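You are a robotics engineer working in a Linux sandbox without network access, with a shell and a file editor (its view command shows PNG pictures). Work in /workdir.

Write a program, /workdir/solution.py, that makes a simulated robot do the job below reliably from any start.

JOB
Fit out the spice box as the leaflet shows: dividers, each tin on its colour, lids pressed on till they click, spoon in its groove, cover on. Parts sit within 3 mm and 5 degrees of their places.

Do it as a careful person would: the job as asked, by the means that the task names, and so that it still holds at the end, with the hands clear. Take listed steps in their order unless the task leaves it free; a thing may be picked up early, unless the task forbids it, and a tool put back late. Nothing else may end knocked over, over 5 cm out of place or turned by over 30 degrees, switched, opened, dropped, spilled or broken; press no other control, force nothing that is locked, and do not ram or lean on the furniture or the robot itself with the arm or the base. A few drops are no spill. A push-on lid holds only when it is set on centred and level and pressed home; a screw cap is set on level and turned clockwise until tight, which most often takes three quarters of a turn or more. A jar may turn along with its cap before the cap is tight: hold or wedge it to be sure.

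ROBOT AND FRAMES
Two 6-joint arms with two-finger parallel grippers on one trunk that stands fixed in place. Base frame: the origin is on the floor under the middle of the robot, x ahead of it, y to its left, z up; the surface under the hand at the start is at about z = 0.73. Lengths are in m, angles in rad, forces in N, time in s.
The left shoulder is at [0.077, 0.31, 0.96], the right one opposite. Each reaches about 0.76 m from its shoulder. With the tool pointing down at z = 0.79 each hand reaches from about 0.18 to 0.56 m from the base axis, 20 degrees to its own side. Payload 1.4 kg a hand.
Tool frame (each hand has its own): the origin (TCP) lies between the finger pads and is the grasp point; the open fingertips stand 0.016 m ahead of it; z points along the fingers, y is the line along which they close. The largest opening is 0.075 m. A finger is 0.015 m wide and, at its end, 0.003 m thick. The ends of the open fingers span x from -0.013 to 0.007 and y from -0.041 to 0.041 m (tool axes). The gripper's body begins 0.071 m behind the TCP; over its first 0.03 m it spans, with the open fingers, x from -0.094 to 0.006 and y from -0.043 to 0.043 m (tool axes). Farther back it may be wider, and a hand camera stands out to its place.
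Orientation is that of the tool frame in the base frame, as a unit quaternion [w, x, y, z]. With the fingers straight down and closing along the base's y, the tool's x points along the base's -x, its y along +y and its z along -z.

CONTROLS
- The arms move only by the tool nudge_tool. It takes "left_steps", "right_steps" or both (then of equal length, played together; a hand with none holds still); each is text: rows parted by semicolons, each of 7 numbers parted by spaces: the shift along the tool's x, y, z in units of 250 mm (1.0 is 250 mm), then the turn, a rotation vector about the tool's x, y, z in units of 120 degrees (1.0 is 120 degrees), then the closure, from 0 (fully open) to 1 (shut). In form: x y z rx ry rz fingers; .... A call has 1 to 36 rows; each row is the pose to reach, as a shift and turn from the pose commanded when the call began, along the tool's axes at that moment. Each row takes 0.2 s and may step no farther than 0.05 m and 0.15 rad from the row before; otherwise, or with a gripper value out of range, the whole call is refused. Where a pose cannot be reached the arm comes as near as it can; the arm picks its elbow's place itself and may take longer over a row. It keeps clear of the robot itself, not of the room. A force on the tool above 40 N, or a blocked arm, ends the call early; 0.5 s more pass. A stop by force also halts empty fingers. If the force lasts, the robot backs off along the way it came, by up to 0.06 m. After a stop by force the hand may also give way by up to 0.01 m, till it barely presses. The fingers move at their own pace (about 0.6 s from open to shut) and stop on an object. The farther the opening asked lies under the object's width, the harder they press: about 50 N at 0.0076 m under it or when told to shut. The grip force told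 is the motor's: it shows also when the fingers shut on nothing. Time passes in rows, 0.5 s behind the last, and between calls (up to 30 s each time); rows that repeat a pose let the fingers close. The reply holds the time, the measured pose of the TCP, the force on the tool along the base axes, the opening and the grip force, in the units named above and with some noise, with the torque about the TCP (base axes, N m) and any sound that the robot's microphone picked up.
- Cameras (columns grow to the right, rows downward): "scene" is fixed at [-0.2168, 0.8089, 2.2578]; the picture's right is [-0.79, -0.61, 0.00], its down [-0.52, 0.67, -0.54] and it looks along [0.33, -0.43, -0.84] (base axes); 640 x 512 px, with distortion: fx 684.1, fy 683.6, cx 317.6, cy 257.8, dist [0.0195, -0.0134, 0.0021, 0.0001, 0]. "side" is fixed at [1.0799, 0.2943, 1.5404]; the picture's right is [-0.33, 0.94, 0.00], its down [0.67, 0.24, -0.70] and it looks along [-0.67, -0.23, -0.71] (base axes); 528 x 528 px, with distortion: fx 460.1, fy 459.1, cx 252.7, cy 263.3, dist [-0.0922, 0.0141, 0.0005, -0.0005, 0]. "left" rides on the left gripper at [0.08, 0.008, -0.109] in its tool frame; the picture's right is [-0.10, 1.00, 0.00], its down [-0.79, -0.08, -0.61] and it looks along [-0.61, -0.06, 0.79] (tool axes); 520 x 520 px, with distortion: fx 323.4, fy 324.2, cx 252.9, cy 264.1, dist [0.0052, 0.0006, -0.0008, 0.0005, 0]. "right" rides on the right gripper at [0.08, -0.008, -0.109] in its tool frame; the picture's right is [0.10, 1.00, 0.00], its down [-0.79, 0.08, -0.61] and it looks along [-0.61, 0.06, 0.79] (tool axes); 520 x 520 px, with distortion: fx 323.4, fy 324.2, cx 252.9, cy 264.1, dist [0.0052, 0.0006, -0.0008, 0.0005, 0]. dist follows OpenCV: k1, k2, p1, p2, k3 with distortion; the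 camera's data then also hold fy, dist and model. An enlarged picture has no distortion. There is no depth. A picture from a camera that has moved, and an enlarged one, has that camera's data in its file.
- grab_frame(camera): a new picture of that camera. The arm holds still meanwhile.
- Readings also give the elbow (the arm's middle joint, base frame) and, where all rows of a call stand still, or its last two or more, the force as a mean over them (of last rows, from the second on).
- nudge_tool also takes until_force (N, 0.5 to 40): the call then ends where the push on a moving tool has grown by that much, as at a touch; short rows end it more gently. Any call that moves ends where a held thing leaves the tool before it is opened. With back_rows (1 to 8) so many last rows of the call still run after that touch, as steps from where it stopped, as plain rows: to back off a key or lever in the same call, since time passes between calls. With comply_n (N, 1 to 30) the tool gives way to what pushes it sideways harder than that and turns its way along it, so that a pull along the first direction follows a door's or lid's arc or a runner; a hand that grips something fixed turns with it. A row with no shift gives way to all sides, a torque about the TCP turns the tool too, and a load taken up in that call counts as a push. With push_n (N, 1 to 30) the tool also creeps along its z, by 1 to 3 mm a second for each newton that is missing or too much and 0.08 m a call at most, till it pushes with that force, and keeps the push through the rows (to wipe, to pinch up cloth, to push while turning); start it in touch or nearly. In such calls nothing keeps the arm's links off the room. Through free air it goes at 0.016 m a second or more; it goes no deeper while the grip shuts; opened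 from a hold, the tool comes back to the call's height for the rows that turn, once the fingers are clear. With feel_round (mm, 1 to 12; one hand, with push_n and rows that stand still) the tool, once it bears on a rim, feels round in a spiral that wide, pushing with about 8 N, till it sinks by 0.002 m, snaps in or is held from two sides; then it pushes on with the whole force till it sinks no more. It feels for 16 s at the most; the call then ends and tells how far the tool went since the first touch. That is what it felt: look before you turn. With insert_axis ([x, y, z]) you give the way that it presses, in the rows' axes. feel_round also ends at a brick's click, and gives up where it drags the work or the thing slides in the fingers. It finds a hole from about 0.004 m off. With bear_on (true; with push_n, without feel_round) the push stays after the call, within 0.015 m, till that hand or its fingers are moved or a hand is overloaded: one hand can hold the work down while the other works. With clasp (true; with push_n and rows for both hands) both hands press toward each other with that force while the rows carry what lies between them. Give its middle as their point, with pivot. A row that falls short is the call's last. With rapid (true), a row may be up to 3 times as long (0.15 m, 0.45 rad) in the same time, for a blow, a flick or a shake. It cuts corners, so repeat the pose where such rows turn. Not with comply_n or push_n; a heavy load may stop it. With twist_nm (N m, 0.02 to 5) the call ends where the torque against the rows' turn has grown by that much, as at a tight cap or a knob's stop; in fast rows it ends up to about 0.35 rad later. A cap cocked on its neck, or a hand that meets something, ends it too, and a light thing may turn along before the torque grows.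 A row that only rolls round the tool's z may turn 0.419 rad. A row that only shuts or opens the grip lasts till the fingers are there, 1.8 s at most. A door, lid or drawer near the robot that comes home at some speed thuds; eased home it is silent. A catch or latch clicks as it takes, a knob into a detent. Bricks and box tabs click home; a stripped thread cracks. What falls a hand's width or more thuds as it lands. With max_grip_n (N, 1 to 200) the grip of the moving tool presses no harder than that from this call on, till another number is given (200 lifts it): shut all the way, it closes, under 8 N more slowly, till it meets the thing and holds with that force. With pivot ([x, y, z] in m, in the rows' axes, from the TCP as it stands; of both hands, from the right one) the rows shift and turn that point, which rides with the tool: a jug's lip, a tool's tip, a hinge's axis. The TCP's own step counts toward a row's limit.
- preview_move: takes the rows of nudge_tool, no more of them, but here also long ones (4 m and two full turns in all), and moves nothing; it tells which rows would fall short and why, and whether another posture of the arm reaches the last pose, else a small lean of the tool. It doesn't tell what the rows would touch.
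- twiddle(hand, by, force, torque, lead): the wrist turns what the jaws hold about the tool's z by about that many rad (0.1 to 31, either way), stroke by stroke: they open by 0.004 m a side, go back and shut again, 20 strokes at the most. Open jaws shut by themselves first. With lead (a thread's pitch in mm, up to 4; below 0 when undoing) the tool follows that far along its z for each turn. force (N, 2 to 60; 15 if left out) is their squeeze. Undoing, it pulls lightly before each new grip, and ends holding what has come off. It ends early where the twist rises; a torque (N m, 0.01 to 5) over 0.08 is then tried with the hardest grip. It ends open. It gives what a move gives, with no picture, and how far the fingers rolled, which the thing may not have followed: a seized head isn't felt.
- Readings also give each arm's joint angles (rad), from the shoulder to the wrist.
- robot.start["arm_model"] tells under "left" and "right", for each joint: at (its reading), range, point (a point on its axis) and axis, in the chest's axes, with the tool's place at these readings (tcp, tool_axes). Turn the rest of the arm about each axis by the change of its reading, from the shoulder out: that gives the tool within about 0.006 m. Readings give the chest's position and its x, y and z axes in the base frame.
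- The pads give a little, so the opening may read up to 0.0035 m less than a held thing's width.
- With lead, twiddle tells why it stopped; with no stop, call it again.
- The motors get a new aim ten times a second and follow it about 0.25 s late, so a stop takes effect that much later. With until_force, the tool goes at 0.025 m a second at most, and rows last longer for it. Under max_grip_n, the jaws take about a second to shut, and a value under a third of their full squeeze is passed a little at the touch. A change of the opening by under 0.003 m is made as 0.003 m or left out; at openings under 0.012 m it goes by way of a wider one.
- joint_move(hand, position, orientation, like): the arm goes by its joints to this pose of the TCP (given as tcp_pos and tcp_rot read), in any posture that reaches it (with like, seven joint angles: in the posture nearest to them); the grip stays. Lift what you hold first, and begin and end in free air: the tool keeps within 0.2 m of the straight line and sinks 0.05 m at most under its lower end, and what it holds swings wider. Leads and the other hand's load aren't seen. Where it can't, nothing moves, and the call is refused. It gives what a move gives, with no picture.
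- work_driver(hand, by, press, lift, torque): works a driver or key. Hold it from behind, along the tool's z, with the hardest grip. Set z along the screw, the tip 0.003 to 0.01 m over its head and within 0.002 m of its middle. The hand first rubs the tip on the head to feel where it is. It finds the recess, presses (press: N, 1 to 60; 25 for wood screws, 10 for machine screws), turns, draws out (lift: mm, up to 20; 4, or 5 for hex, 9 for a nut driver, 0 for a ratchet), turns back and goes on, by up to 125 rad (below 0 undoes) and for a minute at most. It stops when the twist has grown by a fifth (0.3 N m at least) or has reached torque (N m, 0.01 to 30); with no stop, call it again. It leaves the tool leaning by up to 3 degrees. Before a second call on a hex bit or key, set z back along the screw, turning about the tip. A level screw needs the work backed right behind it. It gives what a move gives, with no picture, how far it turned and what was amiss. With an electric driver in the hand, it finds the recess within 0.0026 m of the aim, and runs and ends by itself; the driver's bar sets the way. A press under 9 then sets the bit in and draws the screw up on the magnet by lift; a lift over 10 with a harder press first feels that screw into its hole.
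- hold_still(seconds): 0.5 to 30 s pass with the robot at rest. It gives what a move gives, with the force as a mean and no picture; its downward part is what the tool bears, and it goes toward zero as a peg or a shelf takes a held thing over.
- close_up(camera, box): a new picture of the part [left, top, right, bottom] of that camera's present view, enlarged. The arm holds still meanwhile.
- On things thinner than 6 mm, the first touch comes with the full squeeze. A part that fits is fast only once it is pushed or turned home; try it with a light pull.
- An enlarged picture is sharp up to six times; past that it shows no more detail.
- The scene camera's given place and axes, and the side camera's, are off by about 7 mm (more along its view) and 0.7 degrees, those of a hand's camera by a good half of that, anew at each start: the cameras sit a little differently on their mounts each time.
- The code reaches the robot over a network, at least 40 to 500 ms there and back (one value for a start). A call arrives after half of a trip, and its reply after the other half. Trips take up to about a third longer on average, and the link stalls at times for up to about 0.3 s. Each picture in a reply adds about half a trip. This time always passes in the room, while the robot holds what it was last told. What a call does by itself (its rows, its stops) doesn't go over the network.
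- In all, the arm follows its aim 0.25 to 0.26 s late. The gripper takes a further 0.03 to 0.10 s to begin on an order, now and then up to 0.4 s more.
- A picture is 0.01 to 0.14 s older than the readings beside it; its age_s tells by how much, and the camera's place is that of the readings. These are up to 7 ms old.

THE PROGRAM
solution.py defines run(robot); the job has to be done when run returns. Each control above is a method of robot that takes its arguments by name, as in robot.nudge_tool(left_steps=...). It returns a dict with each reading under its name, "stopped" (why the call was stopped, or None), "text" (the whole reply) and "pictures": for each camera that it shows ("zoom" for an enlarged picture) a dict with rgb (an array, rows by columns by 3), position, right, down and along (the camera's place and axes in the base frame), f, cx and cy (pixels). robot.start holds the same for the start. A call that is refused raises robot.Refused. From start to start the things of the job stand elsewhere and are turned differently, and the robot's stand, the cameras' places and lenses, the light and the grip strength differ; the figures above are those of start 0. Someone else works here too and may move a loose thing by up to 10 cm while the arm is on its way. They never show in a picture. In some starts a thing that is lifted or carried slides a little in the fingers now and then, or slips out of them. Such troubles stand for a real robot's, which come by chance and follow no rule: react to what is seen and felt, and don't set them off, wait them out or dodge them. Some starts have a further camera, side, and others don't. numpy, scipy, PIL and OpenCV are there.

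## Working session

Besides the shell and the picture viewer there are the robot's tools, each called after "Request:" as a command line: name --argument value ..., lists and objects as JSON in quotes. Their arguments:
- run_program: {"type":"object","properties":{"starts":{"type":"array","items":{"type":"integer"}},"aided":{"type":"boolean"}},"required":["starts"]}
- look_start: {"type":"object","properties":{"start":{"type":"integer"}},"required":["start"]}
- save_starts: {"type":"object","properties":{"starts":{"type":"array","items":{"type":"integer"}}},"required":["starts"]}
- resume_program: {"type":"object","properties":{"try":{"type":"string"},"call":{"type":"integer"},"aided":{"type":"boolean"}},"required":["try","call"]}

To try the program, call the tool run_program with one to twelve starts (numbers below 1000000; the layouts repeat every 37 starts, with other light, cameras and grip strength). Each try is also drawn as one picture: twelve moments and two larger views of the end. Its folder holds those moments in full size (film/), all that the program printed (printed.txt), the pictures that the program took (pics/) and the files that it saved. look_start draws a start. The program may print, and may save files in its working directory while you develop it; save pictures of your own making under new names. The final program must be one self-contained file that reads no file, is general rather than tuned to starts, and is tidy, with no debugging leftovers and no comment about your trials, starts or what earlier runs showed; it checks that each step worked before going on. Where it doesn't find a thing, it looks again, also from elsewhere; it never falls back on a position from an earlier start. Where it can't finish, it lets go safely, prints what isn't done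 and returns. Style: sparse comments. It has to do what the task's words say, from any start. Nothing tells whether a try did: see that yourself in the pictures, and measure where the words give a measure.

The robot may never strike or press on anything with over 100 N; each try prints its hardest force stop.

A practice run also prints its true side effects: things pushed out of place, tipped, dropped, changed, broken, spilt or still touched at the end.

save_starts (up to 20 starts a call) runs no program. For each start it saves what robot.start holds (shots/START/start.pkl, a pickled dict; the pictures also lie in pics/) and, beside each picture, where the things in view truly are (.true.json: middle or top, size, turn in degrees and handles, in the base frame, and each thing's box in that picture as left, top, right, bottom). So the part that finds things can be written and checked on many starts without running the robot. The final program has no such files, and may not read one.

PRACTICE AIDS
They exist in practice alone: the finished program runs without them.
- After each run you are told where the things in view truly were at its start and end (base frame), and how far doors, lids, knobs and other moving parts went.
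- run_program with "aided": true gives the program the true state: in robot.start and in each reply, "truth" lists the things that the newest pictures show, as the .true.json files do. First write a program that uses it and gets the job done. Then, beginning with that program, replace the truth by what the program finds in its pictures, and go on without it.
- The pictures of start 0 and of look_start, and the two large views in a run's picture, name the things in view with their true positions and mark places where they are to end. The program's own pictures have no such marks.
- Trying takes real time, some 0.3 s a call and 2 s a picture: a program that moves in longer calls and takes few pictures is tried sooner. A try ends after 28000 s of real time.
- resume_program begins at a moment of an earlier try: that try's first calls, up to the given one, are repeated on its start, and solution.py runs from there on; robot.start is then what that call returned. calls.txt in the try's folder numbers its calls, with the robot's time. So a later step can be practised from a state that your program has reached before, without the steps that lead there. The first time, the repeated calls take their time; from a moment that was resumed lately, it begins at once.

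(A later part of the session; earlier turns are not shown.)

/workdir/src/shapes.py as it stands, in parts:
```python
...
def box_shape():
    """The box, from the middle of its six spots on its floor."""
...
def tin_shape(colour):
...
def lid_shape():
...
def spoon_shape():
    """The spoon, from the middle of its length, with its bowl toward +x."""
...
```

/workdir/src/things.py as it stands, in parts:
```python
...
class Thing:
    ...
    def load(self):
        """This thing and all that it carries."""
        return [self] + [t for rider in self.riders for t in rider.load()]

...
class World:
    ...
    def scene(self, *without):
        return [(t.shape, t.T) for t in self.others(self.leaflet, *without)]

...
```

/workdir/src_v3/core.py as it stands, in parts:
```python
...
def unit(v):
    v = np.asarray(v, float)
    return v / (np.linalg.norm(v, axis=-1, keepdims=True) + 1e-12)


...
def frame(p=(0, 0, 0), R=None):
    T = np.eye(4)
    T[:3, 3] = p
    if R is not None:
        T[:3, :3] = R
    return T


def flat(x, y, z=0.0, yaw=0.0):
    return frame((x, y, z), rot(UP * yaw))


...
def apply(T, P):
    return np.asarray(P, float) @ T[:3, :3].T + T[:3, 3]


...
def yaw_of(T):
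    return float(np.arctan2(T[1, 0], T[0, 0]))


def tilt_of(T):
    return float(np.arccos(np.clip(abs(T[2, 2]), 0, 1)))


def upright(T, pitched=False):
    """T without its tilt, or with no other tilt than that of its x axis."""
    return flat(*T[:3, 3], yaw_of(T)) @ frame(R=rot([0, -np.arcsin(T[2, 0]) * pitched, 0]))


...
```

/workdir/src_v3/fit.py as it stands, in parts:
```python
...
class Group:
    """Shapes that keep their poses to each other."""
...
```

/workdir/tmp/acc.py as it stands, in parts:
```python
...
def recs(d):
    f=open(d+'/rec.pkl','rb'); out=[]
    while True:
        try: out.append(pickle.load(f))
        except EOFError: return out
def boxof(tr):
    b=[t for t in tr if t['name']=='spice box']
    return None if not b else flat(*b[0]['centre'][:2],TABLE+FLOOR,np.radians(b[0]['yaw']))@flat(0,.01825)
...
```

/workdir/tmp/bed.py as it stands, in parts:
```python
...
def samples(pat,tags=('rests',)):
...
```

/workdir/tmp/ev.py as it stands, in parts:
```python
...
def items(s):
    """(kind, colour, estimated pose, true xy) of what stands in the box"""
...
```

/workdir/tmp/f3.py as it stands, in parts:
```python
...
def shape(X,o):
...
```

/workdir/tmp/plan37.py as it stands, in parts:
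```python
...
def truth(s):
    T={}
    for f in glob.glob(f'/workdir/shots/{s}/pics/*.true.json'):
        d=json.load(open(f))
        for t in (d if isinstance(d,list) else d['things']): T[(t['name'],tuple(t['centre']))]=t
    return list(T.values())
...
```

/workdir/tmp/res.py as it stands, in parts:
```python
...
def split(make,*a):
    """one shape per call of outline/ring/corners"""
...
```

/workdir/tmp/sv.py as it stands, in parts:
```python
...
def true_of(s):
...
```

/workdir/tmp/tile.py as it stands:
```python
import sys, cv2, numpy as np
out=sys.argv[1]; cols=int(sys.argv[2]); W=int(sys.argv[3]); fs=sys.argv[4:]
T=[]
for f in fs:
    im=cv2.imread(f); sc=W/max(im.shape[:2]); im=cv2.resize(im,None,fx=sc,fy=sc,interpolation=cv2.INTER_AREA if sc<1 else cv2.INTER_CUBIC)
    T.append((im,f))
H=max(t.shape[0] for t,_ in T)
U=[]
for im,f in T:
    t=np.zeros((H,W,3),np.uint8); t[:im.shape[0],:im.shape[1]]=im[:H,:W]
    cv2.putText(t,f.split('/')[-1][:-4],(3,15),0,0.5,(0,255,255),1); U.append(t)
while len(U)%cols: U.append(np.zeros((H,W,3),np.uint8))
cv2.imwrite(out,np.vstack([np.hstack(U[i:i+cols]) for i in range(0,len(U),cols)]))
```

```bash
cd /workdir && awk '/^short divider/{n++} n>=1' runs/043_start13/notes.txt | head -62 | sed 's/|[^|]*| F/F/' | cut -c1-140; echo; grep -B12 -A12 "TROUBLE the box" runs/043_start34/notes.txt | cut -c1-200
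```

```text
short divider left final cost 0.33 lean 0 bend 1.95 1.28 t 141.3 call 72
 rack 0.82/406 -0.8 1.3 0.5 -0.1 0.1 0.0
 seen 0.95/157 -0.3 0.0 -0.1 -0.0 0.0 -0.1 z 8.2 c 74
 seen 0.77/127 -0.7 0.3 -0.2 -0.0 -0.0 0.1 z 7.9 c 76
 down -0.3 [-1.5, -0.3, 2.5]
 trim 0 -0.2 0.8 0.3 0.0
 grip 0.0043 53.6
  obs -0.2 -0.9 50.2 -0.3 -4.4 0.5 | 0.88/91 1.6 -0.3 -0.4 -0.3 -3.8 0.4 F 1.5 c 82
  obs -0.5 0.4 32.1 -0.1 -0.5 -0.1 | 0.77/88 1.8 -0.4 -1.4 -0.2 -4.3 0.5 F 0.4 c 85
  obs -1.5 4.0 27.1 0.5 -3.3 0.0 | 0.71/75 1.0 -0.3 -1.7 -0.2 -7.8 0.5 F 7.5 c 88
  obs -1.2 3.7 23.9 1.0 -2.4 0.3 | 0.79/89 2.3 -0.2 -4.7 -0.2 -9.5 0.5 F 8.4 c 91
  obs -2.0 4.2 23.4 1.1 -1.5 -0.3 | 0.70/79 3.1 -0.3 -6.1 -0.1 -12.2 0.5 F 16.3 c 94
  obs -3.3 4.2 22.1 1.1 -0.4 -0.7 | 0.72/73 3.8 -0.5 -8.0 -0.1 -14.1 0.3 F 17.3 c 97
  obs -6.8 3.8 18.0 0.9 1.6 -0.7 | 0.90/85 4.3 -0.6 -10.7 -0.1 -15.7 0.3 F 10.6 c 100
  obs -8.2 3.7 16.1 0.9 2.1 -0.5 | 0.96/89 4.5 -0.8 -12.7 -0.1 -16.5 0.3 F 10.6 c 103
  obs -9.5 3.6 15.3 1.1 2.8 -0.6 | 0.90/84 4.6 -0.9 -13.7 -0.1 -17.0 0.3 F 11.1 c 106
  obs -10.3 3.4 14.6 1.1 2.9 -0.4 | 0.88/82 4.6 -1.0 -14.6 -0.1 -17.2 0.3 F 10.2 c 109
  obs -10.6 3.3 14.1 0.8 3.1 -0.3 | 0.88/82 4.7 -1.0 -15.2 -0.1 -17.2 0.3 F 10.1 c 112
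  obs -10.8 3.2 14.1 1.1 3.7 -0.6 | 0.87/80 4.6 -1.0 -15.3 -0.1 -17.1 0.3 F 9.4 c 115
  obs -10.8 3.0 14.1 0.9 3.6 -0.6 | 0.87/80 4.6 -1.0 -15.3 -0.1 -17.1 0.3 F 10.8 c 118
  obs -10.0 2.9 13.4 0.7 3.1 -0.3 | 0.86/80 4.6 -1.1 -15.8 -0.1 -17.0 0.3 F 9.4 c 121
  obs -11.0 2.7 13.6 0.7 3.7 -0.3 | 0.86/81 4.6 -1.1 -15.8 -0.1 -16.9 0.2 F 10.0 c 124
  obs -11.2 2.6 13.5 0.8 3.8 -0.3 | 0.85/80 4.6 -1.1 -15.9 -0.0 -16.8 0.2 F 9.6 c 127
TROUBLE the short divider does not go into its slots c 127
  obs -2.4 0.9 52.7 0.3 2.1 0.3 | 0.72/89 4.2 -1.1 -14.4 -0.0 -14.7 0.1 F 1.6 c 131
  obs -1.1 1.1 31.8 -0.1 -0.1 -0.0 | 0.73/97 4.2 -1.3 -16.8 -0.0 -14.7 0.0 F 2.7 c 134
  obs -0.6 -0.2 20.3 -0.2 -0.4 0.0 | 0.79/99 4.3 -1.3 -17.2 -0.0 -14.9 0.0 F 0.0 c 137
  obs -1.3 -0.3 13.0 -0.2 0.3 -0.3 | 0.79/88 4.3 -1.3 -17.9 -0.0 -14.9 -0.0 F 6.5 c 140
  obs -2.4 0.2 11.8 0.3 1.8 -0.6 | 0.87/96 4.6 -1.4 -19.1 -0.0 -14.7 0.0 F 15.5 c 143
  obs -2.5 0.3 11.0 0.2 0.9 -0.7 | 0.84/94 4.8 -1.4 -20.0 -0.0 -15.6 -0.1 F 15.0 c 146
  obs -2.9 0.3 10.4 -0.0 1.6 -0.7 | 0.82/90 4.7 -1.4 -20.7 -0.0 -15.1 -0.2 F 17.8 c 149
  obs -3.2 0.3 10.0 0.0 2.1 -0.8 | 0.86/97 4.7 -1.4 -21.2 -0.0 -14.6 -0.2 F 14.6 c 152
  obs -2.7 0.4 10.7 0.2 0.8 -0.7 | 0.87/97 4.8 -1.4 -20.3 0.0 -15.8 -0.2 F 16.2 c 155
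  obs -2.8 0.1 10.4 -0.3 1.2 -0.8 | 0.84/92 4.9 -1.4 -20.6 -0.0 -15.7 -0.2 F 18.1 c 158
  obs -3.9 0.1 9.1 -0.1 2.9 -0.9 | 0.86/96 4.8 -1.5 -22.3 0.0 -14.5 -0.3 F 17.1 c 161
  obs -3.7 0.4 9.0 0.3 2.9 -0.7 | 0.83/95 4.6 -1.5 -22.2 0.0 -13.9 -0.4 F 13.4 c 164
  obs -4.1 0.6 7.0 0.3 4.3 -0.6 | 0.83/100 4.0 -1.7 -24.0 0.0 -11.8 -0.5 F 14.7 c 167
  obs -3.2 0.5 6.5 0.1 1.9 -0.2 | 0.75/104 2.3 -1.5 -21.8 0.0 -10.7 -0.5 F 14.8 c 170
  obs -2.8 0.3 8.0 0.2 1.2 0.0 | 0.78/103 2.1 -1.4 -19.8 0.0 -11.0 -0.4 F 16.5 c 173
  obs -3.2 0.0 7.5 0.3 2.0 0.2 | 0.76/103 1.7 -1.5 -20.2 -0.0 -9.9 -0.3 F 17.1 c 176
TROUBLE the short divider does not go into its slots c 176
  obs -0.9 -1.0 55.0 -0.1 0.1 0.5 | 0.71/102 3.0 -1.3 -15.8 -0.0 -9.9 -0.4 F 2.1 c 180
  obs -0.0 1.2 35.4 0.0 -1.2 0.0 | 0.68/92 3.3 -1.2 -13.9 0.0 -11.1 -0.3 F 2.2 c 183
  obs -1.8 3.5 19.8 0.3 -1.8 0.2 | 0.75/102 3.8 -1.3 -16.8 0.0 -12.7 -0.2 F 1.5 c 186
  obs -4.2 -0.0 12.4 0.2 1.9 -0.6 | 0.77/95 3.7 -1.3 -17.7 0.0 -12.6 -0.2 F 5.3 c 189
  obs -5.3 -0.8 8.9 -0.0 3.9 -0.5 | 0.75/87 3.0 -1.4 -16.8 -0.0 -10.7 -0.1 F 6.4 c 192
  obs -5.4 -1.4 1.4 -0.3 4.9 0.2 | 0.68/78 0.2 -1.4 -15.3 -0.0 -6.7 -0.1 F 2.9 c 195
  obs -4.1 -1.3 -3.7 -0.3 2.2 0.3 | 0.81/71 -1.1 -1.0 -11.1 -0.0 -5.1 -0.1 F -2.4 c 198
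  rests -2.9 0.2 0.8 0.1 0.0 0.3 | 0.96/286 | 0.78/694 -0.0 -0.0 0.0 0.0 -0.0 -0.0 0.85/678 0.7 0.5 -0.1 -0.2 -0.1 -0.1 c 202
   others
short divider left final cost 0.67 lean 0 bend 2.09 0.89 t 352.8 call 203
 rack 0.70/237 -0.2 1.8 0.7 0.1 0.0 -0.3
 seen 0.90/149 -0.2 0.0 -0.1 -0.0 0.0 -0.0 z 8.9 c 206
 seen 0.80/132 -0.2 0.3 -0.1 -0.0 0.0 0.0 z 8.8 c 208
 down -0.3 [-1.2, 0.3, 1.5]
 trim 0 0.2 0.3 0.3 0.3
 grip 0.0043 53.8
  obs -1.4 0.0 53.6 0.5 -0.2 -0.8 | 0.98/174 -0.2 0.0 0.2 0.0 -0.6 0.3 F 1.8 c 213
  obs 1.7 -1.6 34.4 0.3 -0.4 -0.1 | 0.95/171 -0.1 0.0 0.6 0.1 -1.0 0.2 F 1.9 c 216
  obs 0.2 -0.5 23.0 0.2 0.1 -0.1 | 0.94/154 -0.2 0.1 0.5 0.2 -0.9 0.2 F 1.0 c 219
  obs -0.1 -0.5 13.3 -0.1 -0.3 0.1 | 0.95/146 -0.3 0.1 0.5 0.2 -1.1 0.2 F 3.2 c 222
  obs 0.3 -0.1 3.6 0.1 -0.8 -0.0 | 0.97/141 0.1 0.0 0.3 0.3 -1.8 0.2 F 1.8 c 225

  obs 3.0 0.2 3.0 0.2 -0.3 0.2 | 0.56/82 3.2 0.1 -1.5 -0.1 -3.5 -0.1 | 0.55/681 -0.3 0.1 -0.2 0.1 -0.0 0.1 0.69/696 -0.1 -0.5 -0.3 0.0 -0.1 -0.0 | F 0.6 c 386
  push 10 [3.6, 3.3, 12.8] 
  push 17 [1.2, 1.8, 18.8] snap
  obs 2.3 -0.9 9.7 -0.1 -3.1 0.0 | 0.59/86 4.0 -0.3 -1.5 -0.2 -6.6 -0.1 | 0.57/708 -0.1 0.1 -0.2 0.1 0.0 0.0 0.67/678 0.4 0.1 0.5 -0.0 -0.0 -0.1 | F -1.8 c 392
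   pull 0.51/46 0.38/42
  obs 2.3 -1.1 9.7 -0.2 -2.9 0.1 | 0.60/88 4.0 -0.6 -1.6 -0.3 -6.4 -0.1 | 0.57/709 -0.0 -0.0 -0.2 0.1 0.0 0.0 0.67/676 0.0 0.1 0.1 0.0 -0.0 -0.1 | F -1.8 c 394
  obs -2.9 -1.0 -0.4 -0.2 -0.8 0.1 | 0.60/88 4.3 -0.6 -1.6 -0.4 -7.5 -0.1 | 0.57/716 -0.0 0.1 -0.2 0.1 0.0 -0.0 0.68/673 -1.4 -0.3 0.4 0.0 -0.0 0.1 | F -0.2 c 397
  obs -2.0 -0.4 -0.1 -0.2 -0.1 0.0 | 0.58/85 4.4 -0.7 -1.5 -0.5 -8.0 -0.1 | 0.56/690 0.1 -0.0 -0.2 0.1 -0.0 -0.0 0.66/677 -1.3 1.1 0.3 -0.0 0.0 0.0 | F 1.0 c 401
  obs -2.3 -0.1 3.8 -0.2 -0.2 -0.1 | 0.62/90 4.1 -0.7 -1.5 -0.6 -7.6 -0.1 | 0.56/695 -0.2 0.1 -0.3 0.1 0.0 0.0 0.67/680 -3.0 3.7 -0.1 -0.2 -0.1 -0.0 | F 0.7 c 405
  obs 0.0 0.6 -0.2 -0.1 -0.7 -0.1 | 0.61/90 4.4 -0.7 -1.5 -0.7 -8.3 -0.1 | 0.59/740 0.2 0.2 -0.6 -0.0 -0.0 -0.1 0.65/664 0.9 -1.6 -0.3 0.1 -0.0 0.1 | F 1.9 c 409
SHORT t: 825.1
 0.60/745 -0.2 -0.0 -0.5 -0.0 0.0 0.0 0.27/304 -0.6 0.5 -3.1 0.0 0.0 -0.0
TROUBLE the box is not where it was c 414
SHORT t: 829.0
 find box 0 2 0.52 c 421
lid of the blue tin right final cost 0.73 lean 20 bend 1.97 0.94 t 842.6 call 421
 seen 0.92/98 0.8 -0.9 0.9 0.0 -0.1 0.0 z 1.1 c 424
 seen 0.86/71 -0.0 1.0 -0.0 0.0 -0.1 0.0 z 1.1 c 426
 down -0.9 [-0.6, -0.3, 2.4]
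 trim 0 -0.4 0.0 0.9 -0.4
 grip 0.0133 60.4
  obs -1.4 0.1 39.4 -0.7 1.2 -0.6 | 0.59/86 0.3 -0.3 -0.7 -0.2 1.1 -0.4 | 0.55/466 0.5 -0.3 -0.5 -0.6 0.2 -0.1 0.61/796 3.5 2.6 -0.9 0.1 0.0 -0.3 | F 0.6 c 432
   tin 0.68/142:0.9,-1.2
  obs -2.7 0.4 11.5 -0.6 -6.2 -0.2 | 0.59/86 1.7 -0.5 -0.8 -0.2 -1.4 -0.4 | 0.59/757 -0.1 0.0 -0.1 -0.0 0.0 0.0 0.52/404 0.3 0.7 0.6 -0.0 0.2 0.0 | F 0.2 c 436
  obs -0.6 -1.1 4.0 -0.7 -5.4 -0.3 | 0.64/93 2.4 -0.7 -1.0 -0.2 -2.4 -0.4 | 0.59/746 -0.1 0.1 -0.1 0.0 0.0 0.0 0.52/394 -0.2 -0.3 0.2 -0.0 0.1 0.0 | F 1.6 c 439
```

```bash
cd /workdir && ./py tmp/tile.py tmp/a.png 2 1000 runs/043_start13/d0085.png runs/043_start13/d0088.png runs/043_start13/d0094.png runs/043_start13/d0112.png runs/043_start13/d0137.png runs/043_start13/d0161.png; ./py - <<'EOF'
from tmp.acc import *
L=pickle.load(open('/workdir/runs/043_start13/log.pkl','rb'))
for r in recs('/workdir/runs/043_start13'):
    tag,c,name,arm,seat,X,BT,sup,views,riders=r
    if 80<c<203:
        tr=L[c][2]['truth']; B=boxof(tr); t=[t for t in tr if t['name']=='short divider']; t=min(t,key=lambda t:np.linalg.norm(t['centre']-B[:3,3]))
        print(c,'est',apply(X,[0,0,.013])*1e3-[0,0,13],'true',(apply(inv(B@seat),t['centre'])-[0,0,.013])*1e3,t['tilt'],t['foot_top_z'],B[:2,3]*1e3)
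EOF
```

```text
82 est [-1.2 -0.8 50.2] true [-1.   0.1 52. ] 0 [0.791, 0.818] [484.8 112.9]
85 est [-0.6  0.4 32.1] true [-0.4  1.4 35. ] 4 [0.771, 0.805] [484.8 112.9]
88 est [-2.3  3.9 27.1] true [-0.5  4.5 29. ] 1 [0.768, 0.796] [484.8 112.9]
91 est [-1.7  3.5 23.9] true [-0.1  3.6 28. ] 1 [0.768, 0.794] [484.8 112.9]
94 est [-2.3  3.9 23.4] true [-0.5  4.5 28. ] 1 [0.768, 0.794] [484.8 112.9]
97 est [-3.3  4.  22.1] true [-1.4  4.2 28. ] 1 [0.768, 0.794] [484.8 112.9]
100 est [-6.4  3.6 18. ] true [-4.6  4.1 26. ] 3 [0.763, 0.794] [484.8 112.9]
103 est [-7.7  3.5 16. ] true [-4.6  4.1 26. ] 4 [0.762, 0.796] [484.8 112.9]
106 est [-8.8  3.3 15.3] true [-5.5  3.8 26. ] 5 [0.761, 0.797] [484.8 112.9]
109 est [-9.6  3.2 14.6] true [-5.9  4.7 26. ] 5 [0.761, 0.797] [484.8 112.9]
112 est [-9.8  3.1 14.1] true [-5.9  4.7 26. ] 5 [0.761, 0.798] [484.8 112.9]
115 est [-10.    2.9  14.1] true [-5.5  3.8 26. ] 6 [0.76, 0.798] [484.8 112.9]
118 est [-10.    2.8  14.1] true [-5.5  3.8 26. ] 6 [0.761, 0.798] [484.8 112.9]
121 est [-9.3  2.7 13.4] true [-5.5  3.8 26. ] 5 [0.761, 0.798] [484.8 112.9]
124 est [-10.2   2.5  13.5] true [-5.5  3.8 26. ] 6 [0.761, 0.798] [484.8 112.9]
127 est [-10.4   2.4  13.5] true [-6.5  3.4 26. ] 6 [0.761, 0.798] [484.8 112.9]
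131 est [-1.9  0.8 52.7] true [ 1.5  2.1 64. ] 2 [0.802, 0.832] [484.8 112.9]
134 est [-1.2  1.1 31.8] true [ 2.1  3.4 46. ] 1 [0.785, 0.812] [484.8 112.9]
137 est [-0.7 -0.2 20.3] true [ 2.8  1.5 35. ] 1 [0.774, 0.801] [484.8 112.9]
140 est [-1.2 -0.2 13. ] true [ 2.8  1.5 28. ] 0 [0.768, 0.794] [484.8 112.9]
143 est [-2.   0.1 11.8] true [ 1.5  2.1 28. ] 1 [0.767, 0.794] [484.8 112.9]
146 est [-2.3  0.3 11. ] true [ 1.5  2.1 28. ] 0 [0.767, 0.794] [484.8 112.9]
149 est [-2.5  0.3 10.4] true [ 1.5  2.1 28. ] 0 [0.767, 0.794] [484.8 112.9]
152 est [-2.7  0.3 10. ] true [ 1.5  2.1 28. ] 0 [0.768, 0.794] [484.8 112.9]
155 est [-2.5  0.4 10.7] true [ 1.5  2.1 28. ] 0 [0.767, 0.794] [484.8 112.9]
158 est [-2.6  0.2 10.4] true [ 1.5  2.1 28. ] 0 [0.768, 0.794] [484.8 112.9]
161 est [-3.2  0.1  9.1] true [ 1.5  2.1 28. ] 0 [0.768, 0.794] [484.8 112.9]
164 est [-3.   0.4  9. ] true [ 1.8  1.1 28. ] 0 [0.767, 0.794] [485.8 112.9]
167 est [-3.1  0.5  7. ] true [ 1.8  1.1 28. ] 1 [0.767, 0.794] [485.8 112.9]
170 est [-2.8  0.5  6.5] true [ 1.8  1.1 26. ] 2 [0.763, 0.794] [485.8 112.9]
173 est [-2.5  0.3  8. ] true [ 1.8  1.1 25. ] 3 [0.762, 0.794] [485.8 112.9]
176 est [-2.7 -0.   7.5] true [ 1.8  1.1 25. ] 3 [0.762, 0.794] [485.8 112.9]
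180 est [-0.9 -1.  55. ] true [ 1.2 -0.2 68. ] 5 [0.804, 0.839] [485.8 112.9]
183 est [-0.3  1.2 35.4] true [ 1.5  2.1 47. ] 5 [0.782, 0.818] [485.8 112.9]
186 est [-2.2  3.4 19.8] true [ 0.8  3.9 34. ] 4 [0.771, 0.804] [485.8 112.9]
189 est [-3.7 -0.  12.4] true [-0.   0.4 28. ] 0 [0.768, 0.794] [485.8 112.9]
192 est [-4.4 -0.8  8.9] true [-1.   0.1 24. ] 3 [0.761, 0.794] [485.8 112.9]
195 est [-4.3 -1.3  1.3] true [ 0.3 -0.5 17. ] 7 [0.75, 0.79] [485.8 112.9]
198 est [-3.6 -1.2 -3.7] true [ 0.3 -0.5  8. ] 2 [0.746, 0.777] [485.8 112.9]
202 est [-2.9  0.2  0.8] true [-0.6 -0.8  0. ] 0 [0.74, 0.766] [485.8 112.9]
```

View /workdir/tmp/a.png

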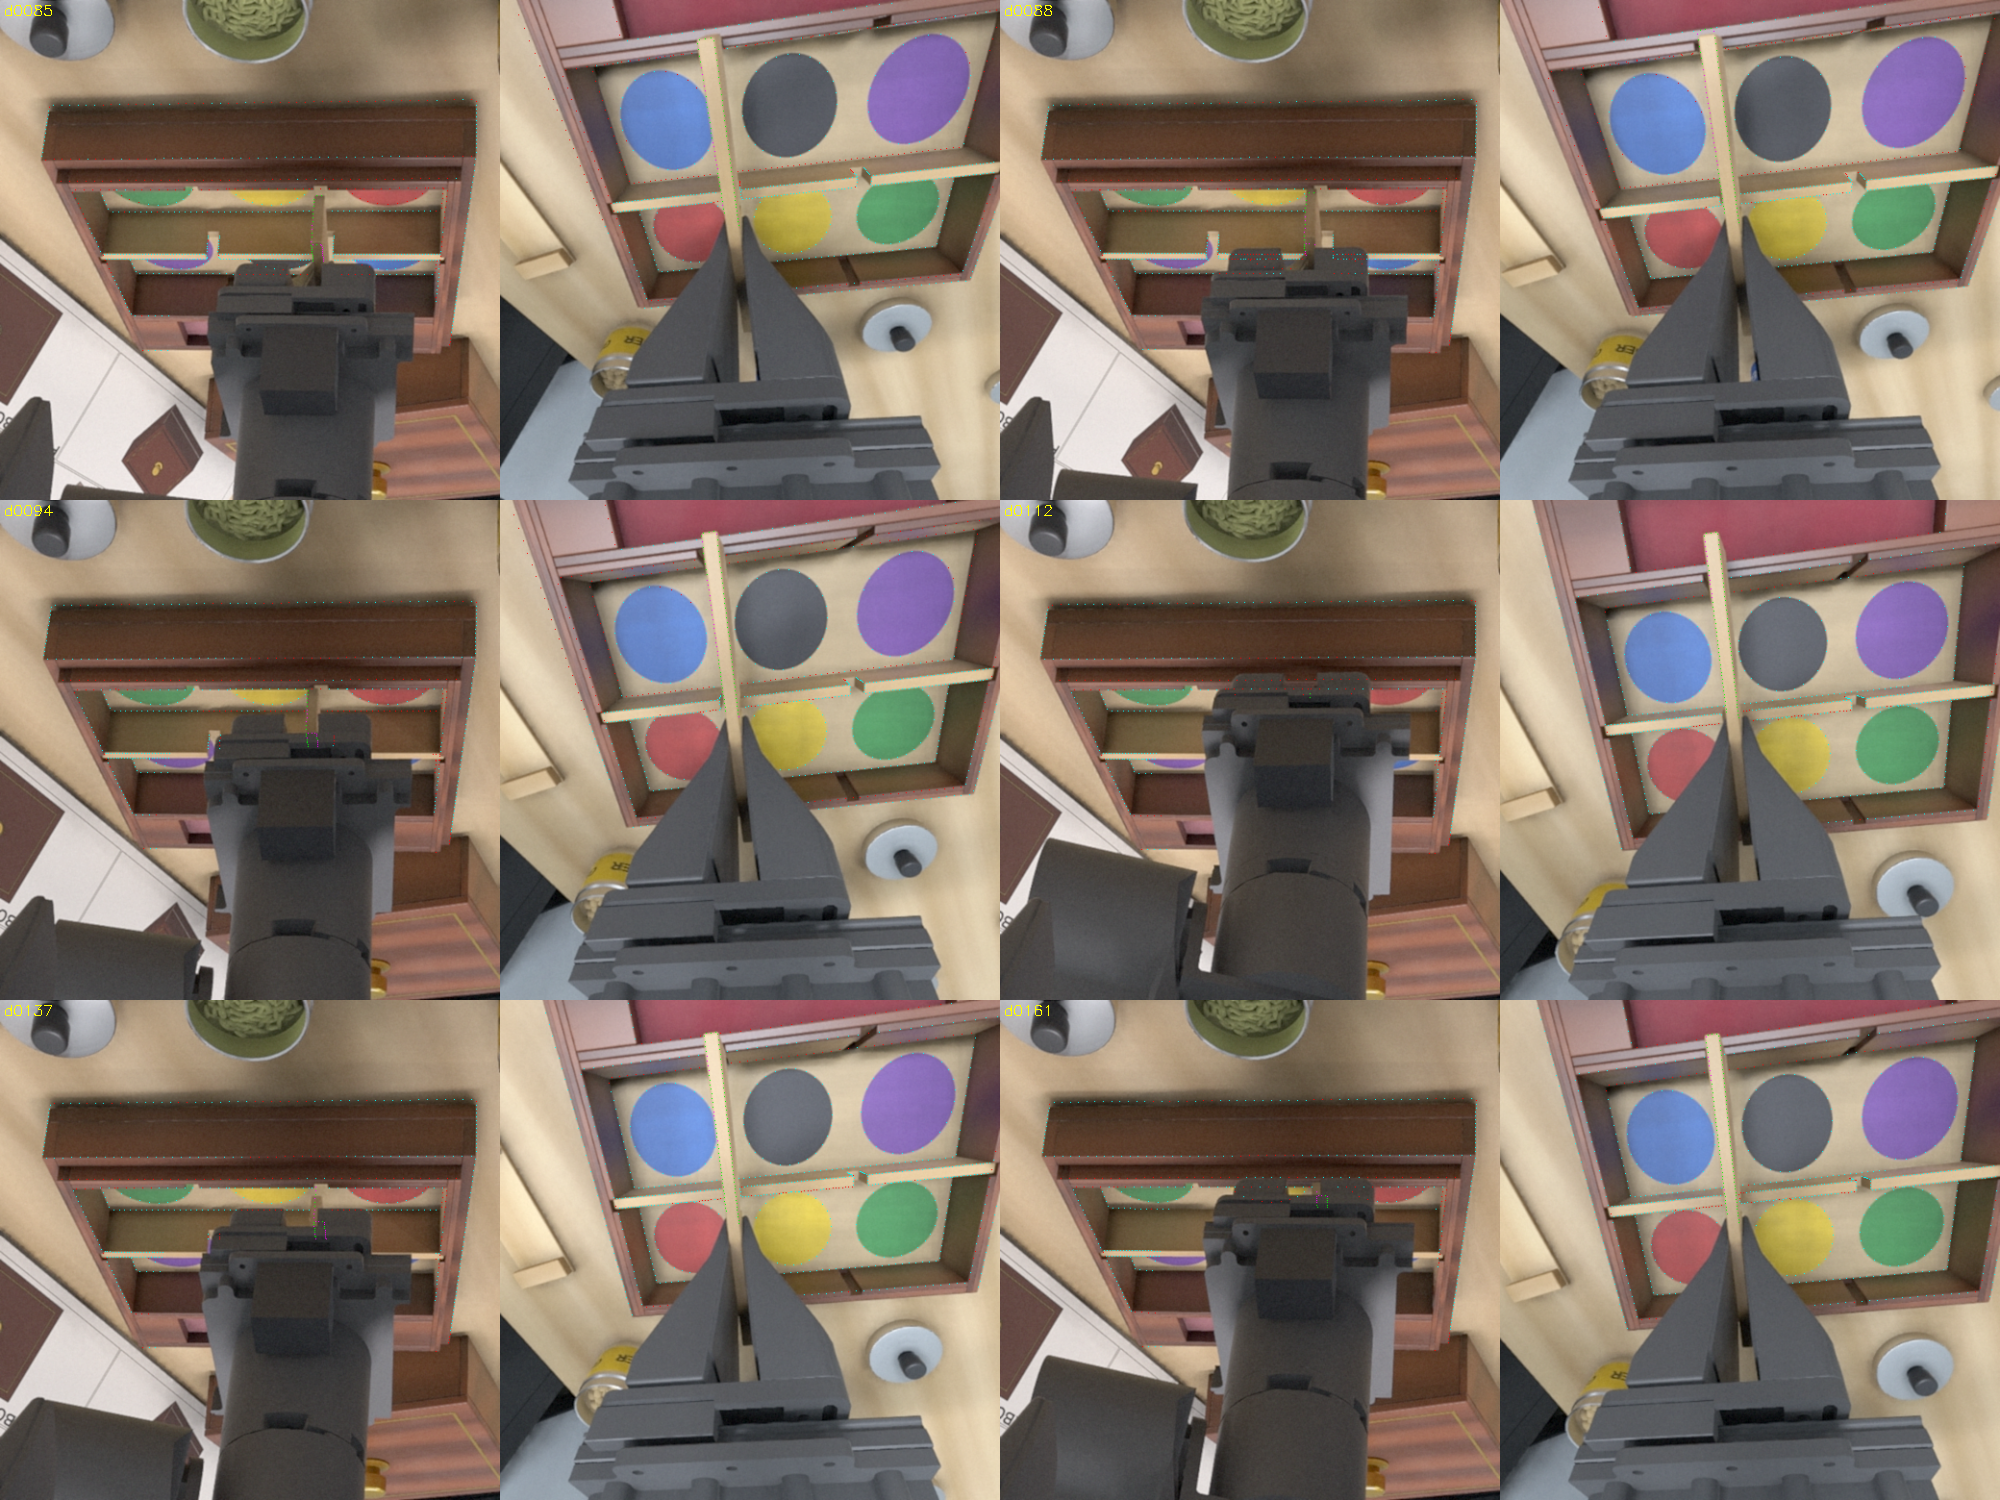

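```bash
cd /workdir && sed -n 1,25p tmp/plan37.py; ./py - <<'EOF'
from tmp.sv import *
for s in range(37):
    B=true_of(s)['box']; r=[]
    for eyes in([(.29,.47),(.52,.52)],[(.28,-.28),(.52,-.28)]):
        for e in eyes:
            d=unit(apply(inv(B),[*e,0])[:2]); r.append(np.degrees(np.arcsin(abs(d[0]))))
    lf=[t for t in truth(s) if 'leaf' in t['name']]
    print(s,B[:2,3]*1e3,'%.0f'%np.degrees(yaw_of(B)),'off short plane: L',np.round(r[:2]),'R',np.round(r[2:]),end=' | ' if s%2==0 else '\n')
EOF
```

```text
from tmp.ck import *
import json
def truth(s):
    T={}
    for f in glob.glob(f'/workdir/shots/{s}/pics/*.true.json'):
        d=json.load(open(f))
        for t in (d if isinstance(d,list) else d['things']): T[(t['name'],tuple(t['centre']))]=t
    return list(T.values())
NAMES=dict(cinnamon='red',ginger='yellow',cardamom='green',fennel='blue',pepper='black',cloves='purple')
def build(s):
    class S: start=pickle.load(open(f'/workdir/shots/{s}/start.pkl','rb')); Refused=Exception
    J=Job(S()); W=J.world; k=0; ds=[]
    for t in truth(s):
        n,c,y=t['name'],t['centre'],np.radians(t['yaw'])
        if n=='spice box': W.box.put(flat(*c[:2],TABLE+FLOOR,y)@flat(0,.01825))
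        elif n=='long divider': L=flat(*c[:2],TABLE,y)
        elif n=='short divider': ds.append(c)
        elif n=='tin lid' and k<6: W.lids[k].put(flat(*c[:2],TABLE)); k+=1
        elif n.endswith(' tin'): [x for x in W.tins if x.colour==NAMES[n.split()[0]]][0].put(flat(*c[:2],TABLE))
        elif 'spoon' in n: W.spoon.put(flat(*c[:2],c[2]-.003,y))
        elif 'cover' in n: W.cover.put(flat(*c[:2],TABLE,y))
    for p in pickle.load(open('/workdir/tmp/lids37.pkl','rb')).get(s,[]):
        if k<6: W.lids[k].put(flat(*p,TABLE)); k+=1
    if apply(inv(L),ds[0])[1]>0: L=L@flat(0,0,0,np.pi)
    W.rack.put(L@flat(0,-.034)); W.wall=-.46
0 [533.1 129.8] -97 off short plane: L [47. 81.] R [65. 85.] | 1 [449.   55.8] -177 off short plane: L [18. 12.] R [30.  9.]
2 [395.2 140. ] -90 off short plane: L [72. 72.] R [75. 73.] | 3 [495.2  90. ] -90 off short plane: L [62. 87.] R [60. 86.]
4 [502.  148.9] -81 off short plane: L [66. 78.] R [54. 83.] | 5 [491.2 158.1] -96 off short plane: L [51. 89.] R [70. 80.]
6 [490.9  94.2] -102 off short plane: L [50. 82.] R [73. 74.] | 7 [440.2  80.7] -91 off short plane: L [68. 81.] R [67. 77.]
8 [589.2 105.6] -88 off short plane: L [53. 83.] R [49. 78.] | 9 [503.2 139. ] -93 off short plane: L [54. 90.] R [65. 85.]
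10 [474.2 161. ] -90 off short plane: L [59. 83.] R [66. 84.] | 11 [566.2  66.6] -88 off short plane: L [58. 86.] R [48. 80.]
12 [425.2 165.9] -173 off short plane: L [17. 22.] R [25.  5.] | 13 [484.8 112.9] 160 off short plane: L [49. 15.] R [ 8. 25.]
14 [528.2 149.1] -96 off short plane: L [47. 83.] R [66. 85.] | 15 [492.2 154.3] -86 off short plane: L [61. 82.] R [60. 90.]
16 [376.2 152.1] -96 off short plane: L [69. 75.] R [83. 66.] | 17 [521.1 114.8] 174 off short plane: L [39.  6.] R [25.  6.]
18 [560.2 122.1] -7 off short plane: L [45. 13.] R [28.  1.] | 19 [389.1 103.5] -82 off short plane: L [83. 65.] R [66. 79.]
20 [524.2 154.7] -91 off short plane: L [52. 88.] R [62. 90.] | 21 [396.9 118.7] -147 off short plane: L [16. 50.] R [49. 16.]
22 [445.2 140. ] -90 off short plane: L [65. 79.] R [69. 80.] | 23 [479.8  80.6] 88 off short plane: L [62. 87.] R [63. 82.]
24 [478.2  74.9] -84 off short plane: L [71. 79.] R [55. 89.] | 25 [373.2 135. ] -90 off short plane: L [76. 69.] R [77. 71.]
26 [432.7 153.4] -76 off short plane: L [80. 63.] R [57. 87.] | 27 [495.2 140. ] -90 off short plane: L [58. 86.] R [63. 87.]
28 [376.2 149. ] -87 off short plane: L [78. 66.] R [74. 74.] | 29 [466.2 148.7] -94 off short plane: L [57. 86.] R [71. 79.]
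30 [495.2 140. ] -90 off short plane: L [58. 86.] R [63. 87.] | 31 [420.  183.8] -177 off short plane: L [21. 20.] R [20.  9.]
32 [506.7 189.2] 4 off short plane: L [34.  6.] R [30.  2.] | 33 [390.8 168.3] 89 off short plane: L [71. 71.] R [77. 73.]
34 [495.2  90. ] -90 off short plane: L [62. 87.] R [60. 86.] | 35 [486.   85.2] -80 off short plane: L [73. 76.] R [51. 85.]
36 [517.3 184.2] -4 off short plane: L [42.  4.] R [23.  4.] | 
```

```bash
cd /workdir && cat > tmp/hd.py <<'EOF'
"""held-thing sequences with truth: test the priors of observe"""
from tmp.ev2 import *
CEN=dict(divider=.013,tin=.021,lid=.01165,spoon=.003)
def make(kind,pat='043',every=1):
    out=[]; logs={}; box,lid,tin=box_shape(),lid_shape(),{c:tin_shape(c) for c in SPOTS}
    for s in samples(pat,('obs',)):
        k='lid' if 'lid' in s['name'] else s['name'].split()[-1]
        if k!=kind: continue
        d='/workdir/runs/'+s['run'].strip('/')
        if d not in logs: logs={d:pickle.load(open(d+'/log.pkl','rb'))}
        L=logs[d]; tr=L[s['c']][2]['truth']; B=boxof(tr)@flat(0,OFF-.01825); T=s['seat']@s['X']
        c=[t for t in tr if (t['name']=='tin lid' if kind=='lid' else t['name'].endswith(kind))]
        if not c: continue
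        t=min(c,key=lambda t:np.linalg.norm(apply(inv(B),t['centre'])-apply(T,[0,0,CEN[kind]]))); s['t']=apply(inv(B),t['centre']); s['tilt']=t['tilt']
        if np.linalg.norm(s['t']-T[:3,3])>.05: continue
        s['shape']=s['name']; V=load(s); sc=scene(s,items(s) if kind=='spoon' else [i for i in items(dict(s,name='-'))],tin,lid)
        divs=[(x.shape,x.seat) for x in W.dividers] if kind!='divider' else [] if 'long' in s['name'] else DIV[:1]+(DIV[1:2] if s['seat'][0,3]<0 else [])
        sh=shape_of(s)
        for v in V:
            f=Fit([v],Group([(box,np.eye(4))]+divs),np.eye(4),[.003]*3+[.01]*3,sc+[(sh,T)]); v.T=inv(f.T)@v.T; v.tool=inv(f.T)@v.tool; v.img=None
        s['V'],s['sc']=V,[(box,np.eye(4))]+divs+sc; out.append(s)
    pickle.dump(out,open(f'/workdir/tmp/hd_{kind}.pkl','wb'))
def shape_of(s):
    n=s['name']
    return lid_shape() if 'lid' in n else tin_shape(n.split()[0]) if 'tin' in n else W.dividers['short' in n].shape if 'div' in n else spoon_shape()
def run(tag,kind,stages,show=False,first=None,shape=shape_of):
    last=None; E=[]
    for s in pickle.load(open(f'/workdir/tmp/hd_{kind}.pkl','rb')):
        V=s['V']; sh=shape(s)
        for v in V: v.img=v.rgb.astype(np.float32)
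        new=last is None or last[0]!=s['run'] or s['c']-last[1]>8 or last[2]!=s['name']
        if new:
            held=inv(s['views'][0][1])@s['BT']@s['seat']@s['X']
            if first: held=first(s,held)
        fits=[]
        for sigma,search,enough,worth in stages:
            tool=inv(held); pinch=flat(*apply(tool,[0,0,.007]),np.arctan2(-tool[0,1],tool[1,1]))
            f=Fit(V,sh,V[0].tool@held,sigma,s['sc'],search,FINE,.03,pinch); fits.append((f.count*worth,f))
            if f.support>enough: break
        f=max(fits,key=lambda f:f[0])[1]; held=inv(V[0].tool)@f.T; last=s['run'],s['c'],s['name']
        e=(apply(f.T,[0,0,CEN[kind]])-s['t'])*1e3; e=e@s['seat'][:3,:3]; E.append([*e,np.degrees(tilt_of(f.T))-s['tilt'],f.support,len(fits)])
        if show: print(s['run'],s['c'],s['name'][:5],'true z %.0f'%(s['t'][2]*1e3-CEN[kind]*1e3),'err',e,'tilt %.1f %d'%(np.degrees(tilt_of(f.T)),s['tilt']),'%.2f/%d'%(f.support,f.count),len(fits))
        for v in V: v.img=None
    E=np.array(E); print(tag.ljust(10),'mean',np.round(E.mean(0),2).tolist(),'rms',np.round(np.sqrt((E[:,:4]**2).mean(0)),2).tolist(),'max',abs(E[:,:4]).max(0),flush=True)
EOF
cat > tmp/e3.py <<'EOF'
from tmp.hd import *
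make('divider')
def level(s,held):
    T=s['V'][0].tool@held; P=apply(s['V'][0].tool,[0,0,.007]); R=upright(T)[:3,:3]@T[:3,:3].T
    return held if 'start13' not in s['run'] or s['c']!=82 else inv(s['V'][0].tool)@frame(P+R@(T[:3,3]-P),R@T[:3,:3])
old=[([.004,.0006,.004,.006,.06,.005],np.array([.003,0,.005,0,.08,0])*w,.65,1) for w in(1,3)]
run('old','divider',old,first=level)
for sx,sp in((.001,.02),(.0007,.01),(.0004,.01),(.0004,.03),(.0002,.03)):
    run(f'{sx} {sp}','divider',[([sx,.0003,sx,.004,sp,.003],[.002,0,.002,0,.05,0],.65,1)]+[(a,b,c,.8) for a,b,c,_ in old[1:]],first=level)
EOF
./py tmp/e3.py
```

```text
old        mean [-0.74, -0.31, -2.56, 0.06, 0.86, 1.01] rms [1.64, 0.62, 6.05, 1.07] max [ 5.   1.8 20.9  4.6]
0.001 0.02 mean [-0.47, -0.26, -1.39, 0.53, 0.84, 1.04] rms [1.01, 0.53, 3.66, 1.97] max [ 3.8  1.7 13.3 11.7]
0.0007 0.01 mean [-0.72, -0.31, -2.19, 1.37, 0.84, 1.07] rms [1.51, 0.62, 5.65, 3.6] max [ 4.2  2.2 18.2 14.3]
0.0004 0.01 mean [0.49, -0.31, -2.01, 1.49, 0.83, 1.08] rms [2.02, 0.63, 5.56, 3.83] max [ 7.   2.  16.8 14.3]
0.0004 0.03 mean [-0.3, -0.23, -1.05, 0.2, 0.84, 1.02] rms [0.68, 0.49, 2.58, 1.07] max [1.8 1.5 9.1 6.1]
0.0002 0.03 mean [-0.39, -0.26, -1.02, 0.12, 0.83, 1.06] rms [0.76, 0.5, 2.79, 0.91] max [ 2.1  1.5 10.4  6.1]
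```

```bash
cd /workdir && cat > tmp/e3.py <<'EOF'
from tmp.hd import *
def level(s,held):
    T=s['V'][0].tool@held; P=apply(s['V'][0].tool,[0,0,.007]); R=upright(T)[:3,:3]@T[:3,:3].T
    return held if 'start13' not in s['run'] or s['c']!=82 else inv(s['V'][0].tool)@frame(P+R@(T[:3,3]-P),R@T[:3,:3])
old=[([.004,.0006,.004,.006,.06,.005],np.array([.003,0,.005,0,.08,0])*w,.65,1) for w in(1,3)]
for sx,sp,sr,show in((.0004,.03,0,0),(.0004,.015,0,0),(.0004,.03,.001,0),(.0004,.03,0,1)):
    run(f'{sx} {sp} {sr}','divider',[([sx,.0003,sx,.004,sp,.003],[sr,0,sr,0,.06,0],.65,1)]+[(a,b,c,.7) for a,b,c,_ in old],first=level,show=show)
EOF
./py tmp/e3.py | awk 'NR<=3 || /start13/ || / [23]$/ || /mean/' | cut -c1-150
```

```text
0.0004 0.03 0 mean [-0.11, -0.2, -0.27, 0.63, 0.82, 1.21] rms [0.76, 0.45, 2.34, 2.03] max [ 2.7  1.1 12.2  6.6]
0.0004 0.015 0 mean [-0.34, -0.25, -1.17, 0.73, 0.83, 1.07] rms [0.77, 0.52, 3.43, 2.48] max [ 2.4  1.6 13.1 11.5]
0.0004 0.03 0.001 mean [0.03, -0.17, 0.23, 0.57, 0.81, 1.22] rms [0.55, 0.44, 0.68, 1.97] max [1.2 1.1 2.4 6.5]
043_start11 125 short true z 52 err [-0.5  0.1  0.6] tilt 0.3 1 0.65/179 3
043_start13 52 long  true z 53 err [-0.6  0.2  0. ] tilt 0.5 0 0.89/339 1
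043_start13 55 long  true z 34 err [-0.3 -0.1 -0. ] tilt 0.1 0 0.81/310 1
043_start13 58 long  true z 23 err [-0.   0.6  0.2] tilt 0.3 0 0.89/332 1
043_start13 61 long  true z 13 err [-0.5  0.1 -0.4] tilt 0.3 0 0.90/324 1
043_start13 64 long  true z 2 err [-0.2  0.7 -0.1] tilt 0.3 1 0.84/274 1
043_start13 67 long  true z 0 err [-0.  -0.1 -0.1] tilt 0.3 1 0.96/257 1
043_start13 82 short true z 52 err [ 0.  -0.9 -1.1] tilt 2.4 0 0.88/88 1
043_start13 85 short true z 35 err [-0.2 -1.  -1.2] tilt 1.3 4 0.79/88 1
043_start13 88 short true z 29 err [-0.3 -0.7 -0.3] tilt 0.7 1 0.73/83 1
043_start13 91 short true z 28 err [-0.7 -0.1  0.2] tilt 1.4 1 0.68/74 1
043_start13 94 short true z 28 err [-0.8 -0.5  1. ] tilt 3.8 1 0.62/68 2
043_start13 97 short true z 28 err [-0.4  0.1  1.7] tilt 6.5 1 0.58/57 2
043_start13 100 short true z 26 err [1.  0.  1.7] tilt 9.6 3 0.51/43 2
043_start13 103 short true z 26 err [0.5 0.  1.7] tilt 10.4 4 0.55/46 2
043_start13 106 short true z 26 err [0.9 0.2 1.8] tilt 11.3 5 0.57/47 2
043_start13 109 short true z 26 err [ 0.7 -0.8  1.9] tilt 11.3 5 0.66/54 1
043_start13 112 short true z 26 err [ 0.8 -0.8  1.9] tilt 11.3 5 0.61/50 2
043_start13 115 short true z 26 err [ 0.5 -0.1  1.8] tilt 11.6 6 0.62/50 2
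043_start13 118 short true z 26 err [ 0.4 -0.3  1.8] tilt 11.2 6 0.63/51 2
043_start13 121 short true z 26 err [ 0.3 -0.4  1.5] tilt 9.8 5 0.68/56 1
043_start13 124 short true z 26 err [ 0.4 -0.5  1.8] tilt 11.0 6 0.62/51 2
043_start13 127 short true z 26 err [ 1.1 -0.3  1.8] tilt 10.9 6 0.62/51 2
043_start13 131 short true z 64 err [ 0.5 -0.4  1.6] tilt 6.6 2 0.61/63 2
043_start13 134 short true z 46 err [ 0.5 -1.1  1.1] tilt 3.5 1 0.69/72 1
043_start13 137 short true z 35 err [ 0.4 -0.6  0.9] tilt 3.4 1 0.61/62 3
043_start13 140 short true z 28 err [ 0.1 -0.6  1.3] tilt 3.9 0 0.61/57 3
043_start13 143 short true z 28 err [ 1.2 -0.9  1.3] tilt 5.4 1 0.60/53 3
043_start13 146 short true z 28 err [ 1.2 -0.7  1.3] tilt 5.3 0 0.60/53 2
043_start13 149 short true z 28 err [ 1.2 -0.5  1.3] tilt 5.2 0 0.56/49 3
043_start13 152 short true z 28 err [ 1.1 -0.5  1.3] tilt 5.1 0 0.53/47 2
043_start13 155 short true z 28 err [ 1.1 -0.6  1.2] tilt 4.7 0 0.53/47 3
043_start13 158 short true z 28 err [ 1.2 -0.5  1.2] tilt 5.0 0 0.54/48 3
043_start13 161 short true z 28 err [ 1.1 -0.6  1.4] tilt 5.6 0 0.63/55 3
043_start13 164 short true z 28 err [0.8 0.5 1.2] tilt 5.0 0 0.57/51 3
043_start13 167 short true z 28 err [0.9 0.7 0.9] tilt 4.3 1 0.56/50 2
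043_start13 170 short true z 26 err [-1.5  0.3 -4.6] tilt 0.2 2 0.65/70 3
043_start13 173 short true z 25 err [-2.6 -0.2 -8.5] tilt 1.3 3 0.81/96 2
043_start13 176 short true z 25 err [-2.7 -0.5 -8.7] tilt 0.8 3 0.77/92 1
043_start13 180 short true z 68 err [-2.1 -0.5 -8.4] tilt 3.0 5 0.71/88 1
043_start13 183 short true z 47 err [-2.2 -0.6 -8.8] tilt 3.9 5 0.58/72 2
043_start13 186 short true z 34 err [-2.3 -0.3 -9.4] tilt 6.1 4 0.77/96 1
043_start13 189 short true z 28 err [-2.5 -0.1 -9.9] tilt 2.6 0 0.80/86 1
043_start13 192 short true z 24 err [ -2.2  -0.5 -10.2] tilt 1.5 3 0.78/81 1
043_start13 195 short true z 17 err [ -2.5  -0.6 -12.2] tilt 2.1 7 0.59/67 2
043_start13 198 short true z 8 err [ -2.   -0.8 -12.2] tilt 5.9 2 0.63/59 2
043_start13 213 short true z 54 err [ 0.2 -0.  -0.2] tilt 0.5 1 0.94/168 1
043_start13 216 short true z 34 err [-0.1 -0.8  0.3] tilt 0.1 0 0.93/169 1
043_start13 219 short true z 23 err [-0.1 -0.4 -0.2] tilt 0.3 0 0.93/154 1
043_start13 222 short true z 13 err [-0.1 -0.3  0.1] tilt 0.4 0 0.96/148 1
043_start13 225 short true z 4 err [-0.1 -0.9 -0.4] tilt 0.5 0 0.97/140 1
043_start13 228 short true z 0 err [-0.2 -0.5  0.1] tilt 0.4 0 1.00/119 1
0.0004 0.03 0 mean [-0.11, -0.2, -0.27, 0.63, 0.82, 1.21] rms [0.76, 0.45, 2.34, 2.03] max [ 2.7  1.1 12.2  6.6]
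```

```bash
cd /workdir && cat > tmp/e3.py <<'EOF'
from tmp.hd import *
import tmp.hd as hd
kind=sys.argv[1]
if kind!='spoon':
    old_samples=hd.samples
    hd.samples=lambda p,t:(s for q in('043_start2','043_start9') for s in old_samples(q,t))
make(kind)
old=[([.004,.0006,.004,.006,.06,.005],np.array([.003,0,.005,0,.08,0])*w,.65 if kind=='spoon' else .55,1) for w in(1,3)]
run(kind+' old',kind,old)
for sx,sp,sr in((.0004,.03,.001),(.001,.03,.002),(.001,.06,.003)):
    run(f'{sx} {sp} {sr}',kind,[([sx,.0003,sx,.004,sp,.003],[sr,0,sr,0,.06,0],.65,1)]+[(a,b,c,.7) for a,b,c,_ in old])
EOF
(./py tmp/e3.py tin > tmp/a.txt 2>&1;  ./py tmp/e3.py spoon >> tmp/a.txt 2>&1 ) & ./py tmp/e3.py lid; wait; cat tmp/a.txt
```

```text
lid old    mean [0.08, -0.25, -0.54, 0.18, 0.81, 1.0] rms [0.64, 0.65, 0.74, 0.72] max [1.8 2.4 1.9 1.8]
0.0004 0.03 0.001 mean [0.03, -0.23, -0.5, 0.17, 0.78, 1.12] rms [0.64, 0.67, 0.75, 0.73] max [1.8 2.4 2.2 3.2]
0.001 0.03 0.002 mean [0.09, -0.25, -0.56, 0.17, 0.8, 1.06] rms [0.63, 0.65, 0.76, 0.75] max [1.9 2.4 2.  3.1]
0.001 0.06 0.003 mean [0.08, -0.25, -0.54, 0.14, 0.8, 1.07] rms [0.63, 0.65, 0.74, 0.68] max [1.9 2.4 2.  2.1]
tin old    mean [-0.01, -0.1, -0.01, 0.17, 0.74, 1.03] rms [0.72, 0.55, 0.43, 0.61] max [2.4 1.5 1.6 2.6]
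0.0004 0.03 0.001 mean [0.15, -0.09, -0.18, 0.17, 0.71, 1.38] rms [0.81, 0.53, 0.54, 0.63] max [2.7 1.5 2.2 2.2]
0.001 0.03 0.002 mean [0.03, -0.09, -0.04, 0.17, 0.74, 1.27] rms [0.73, 0.53, 0.42, 0.62] max [2.2 1.5 1.5 2.4]
0.001 0.06 0.003 mean [0.03, -0.1, -0.04, 0.19, 0.74, 1.26] rms [0.74, 0.53, 0.42, 0.64] max [2.2 1.5 1.5 2.6]
spoon old  mean [0.21, -0.15, 1.06, -1.79, 0.76, 1.18] rms [1.98, 0.49, 1.96, 6.88] max [ 8.8  1.4  6.2 29.1]
0.0004 0.03 0.001 mean [0.6, -0.16, 1.17, -1.34, 0.72, 1.44] rms [1.71, 0.48, 1.9, 6.82] max [ 4.5  1.5  4.9 28.8]
0.001 0.03 0.002 mean [0.47, -0.15, 0.83, -1.59, 0.74, 1.36] rms [1.13, 0.47, 1.71, 6.64] max [ 3.   1.4  5.7 29.1]
0.001 0.06 0.003 mean [0.46, -0.14, 0.72, -1.55, 0.76, 1.39] rms [1.08, 0.46, 1.41, 6.43] max [ 2.7  1.4  5.7 29.4]
```

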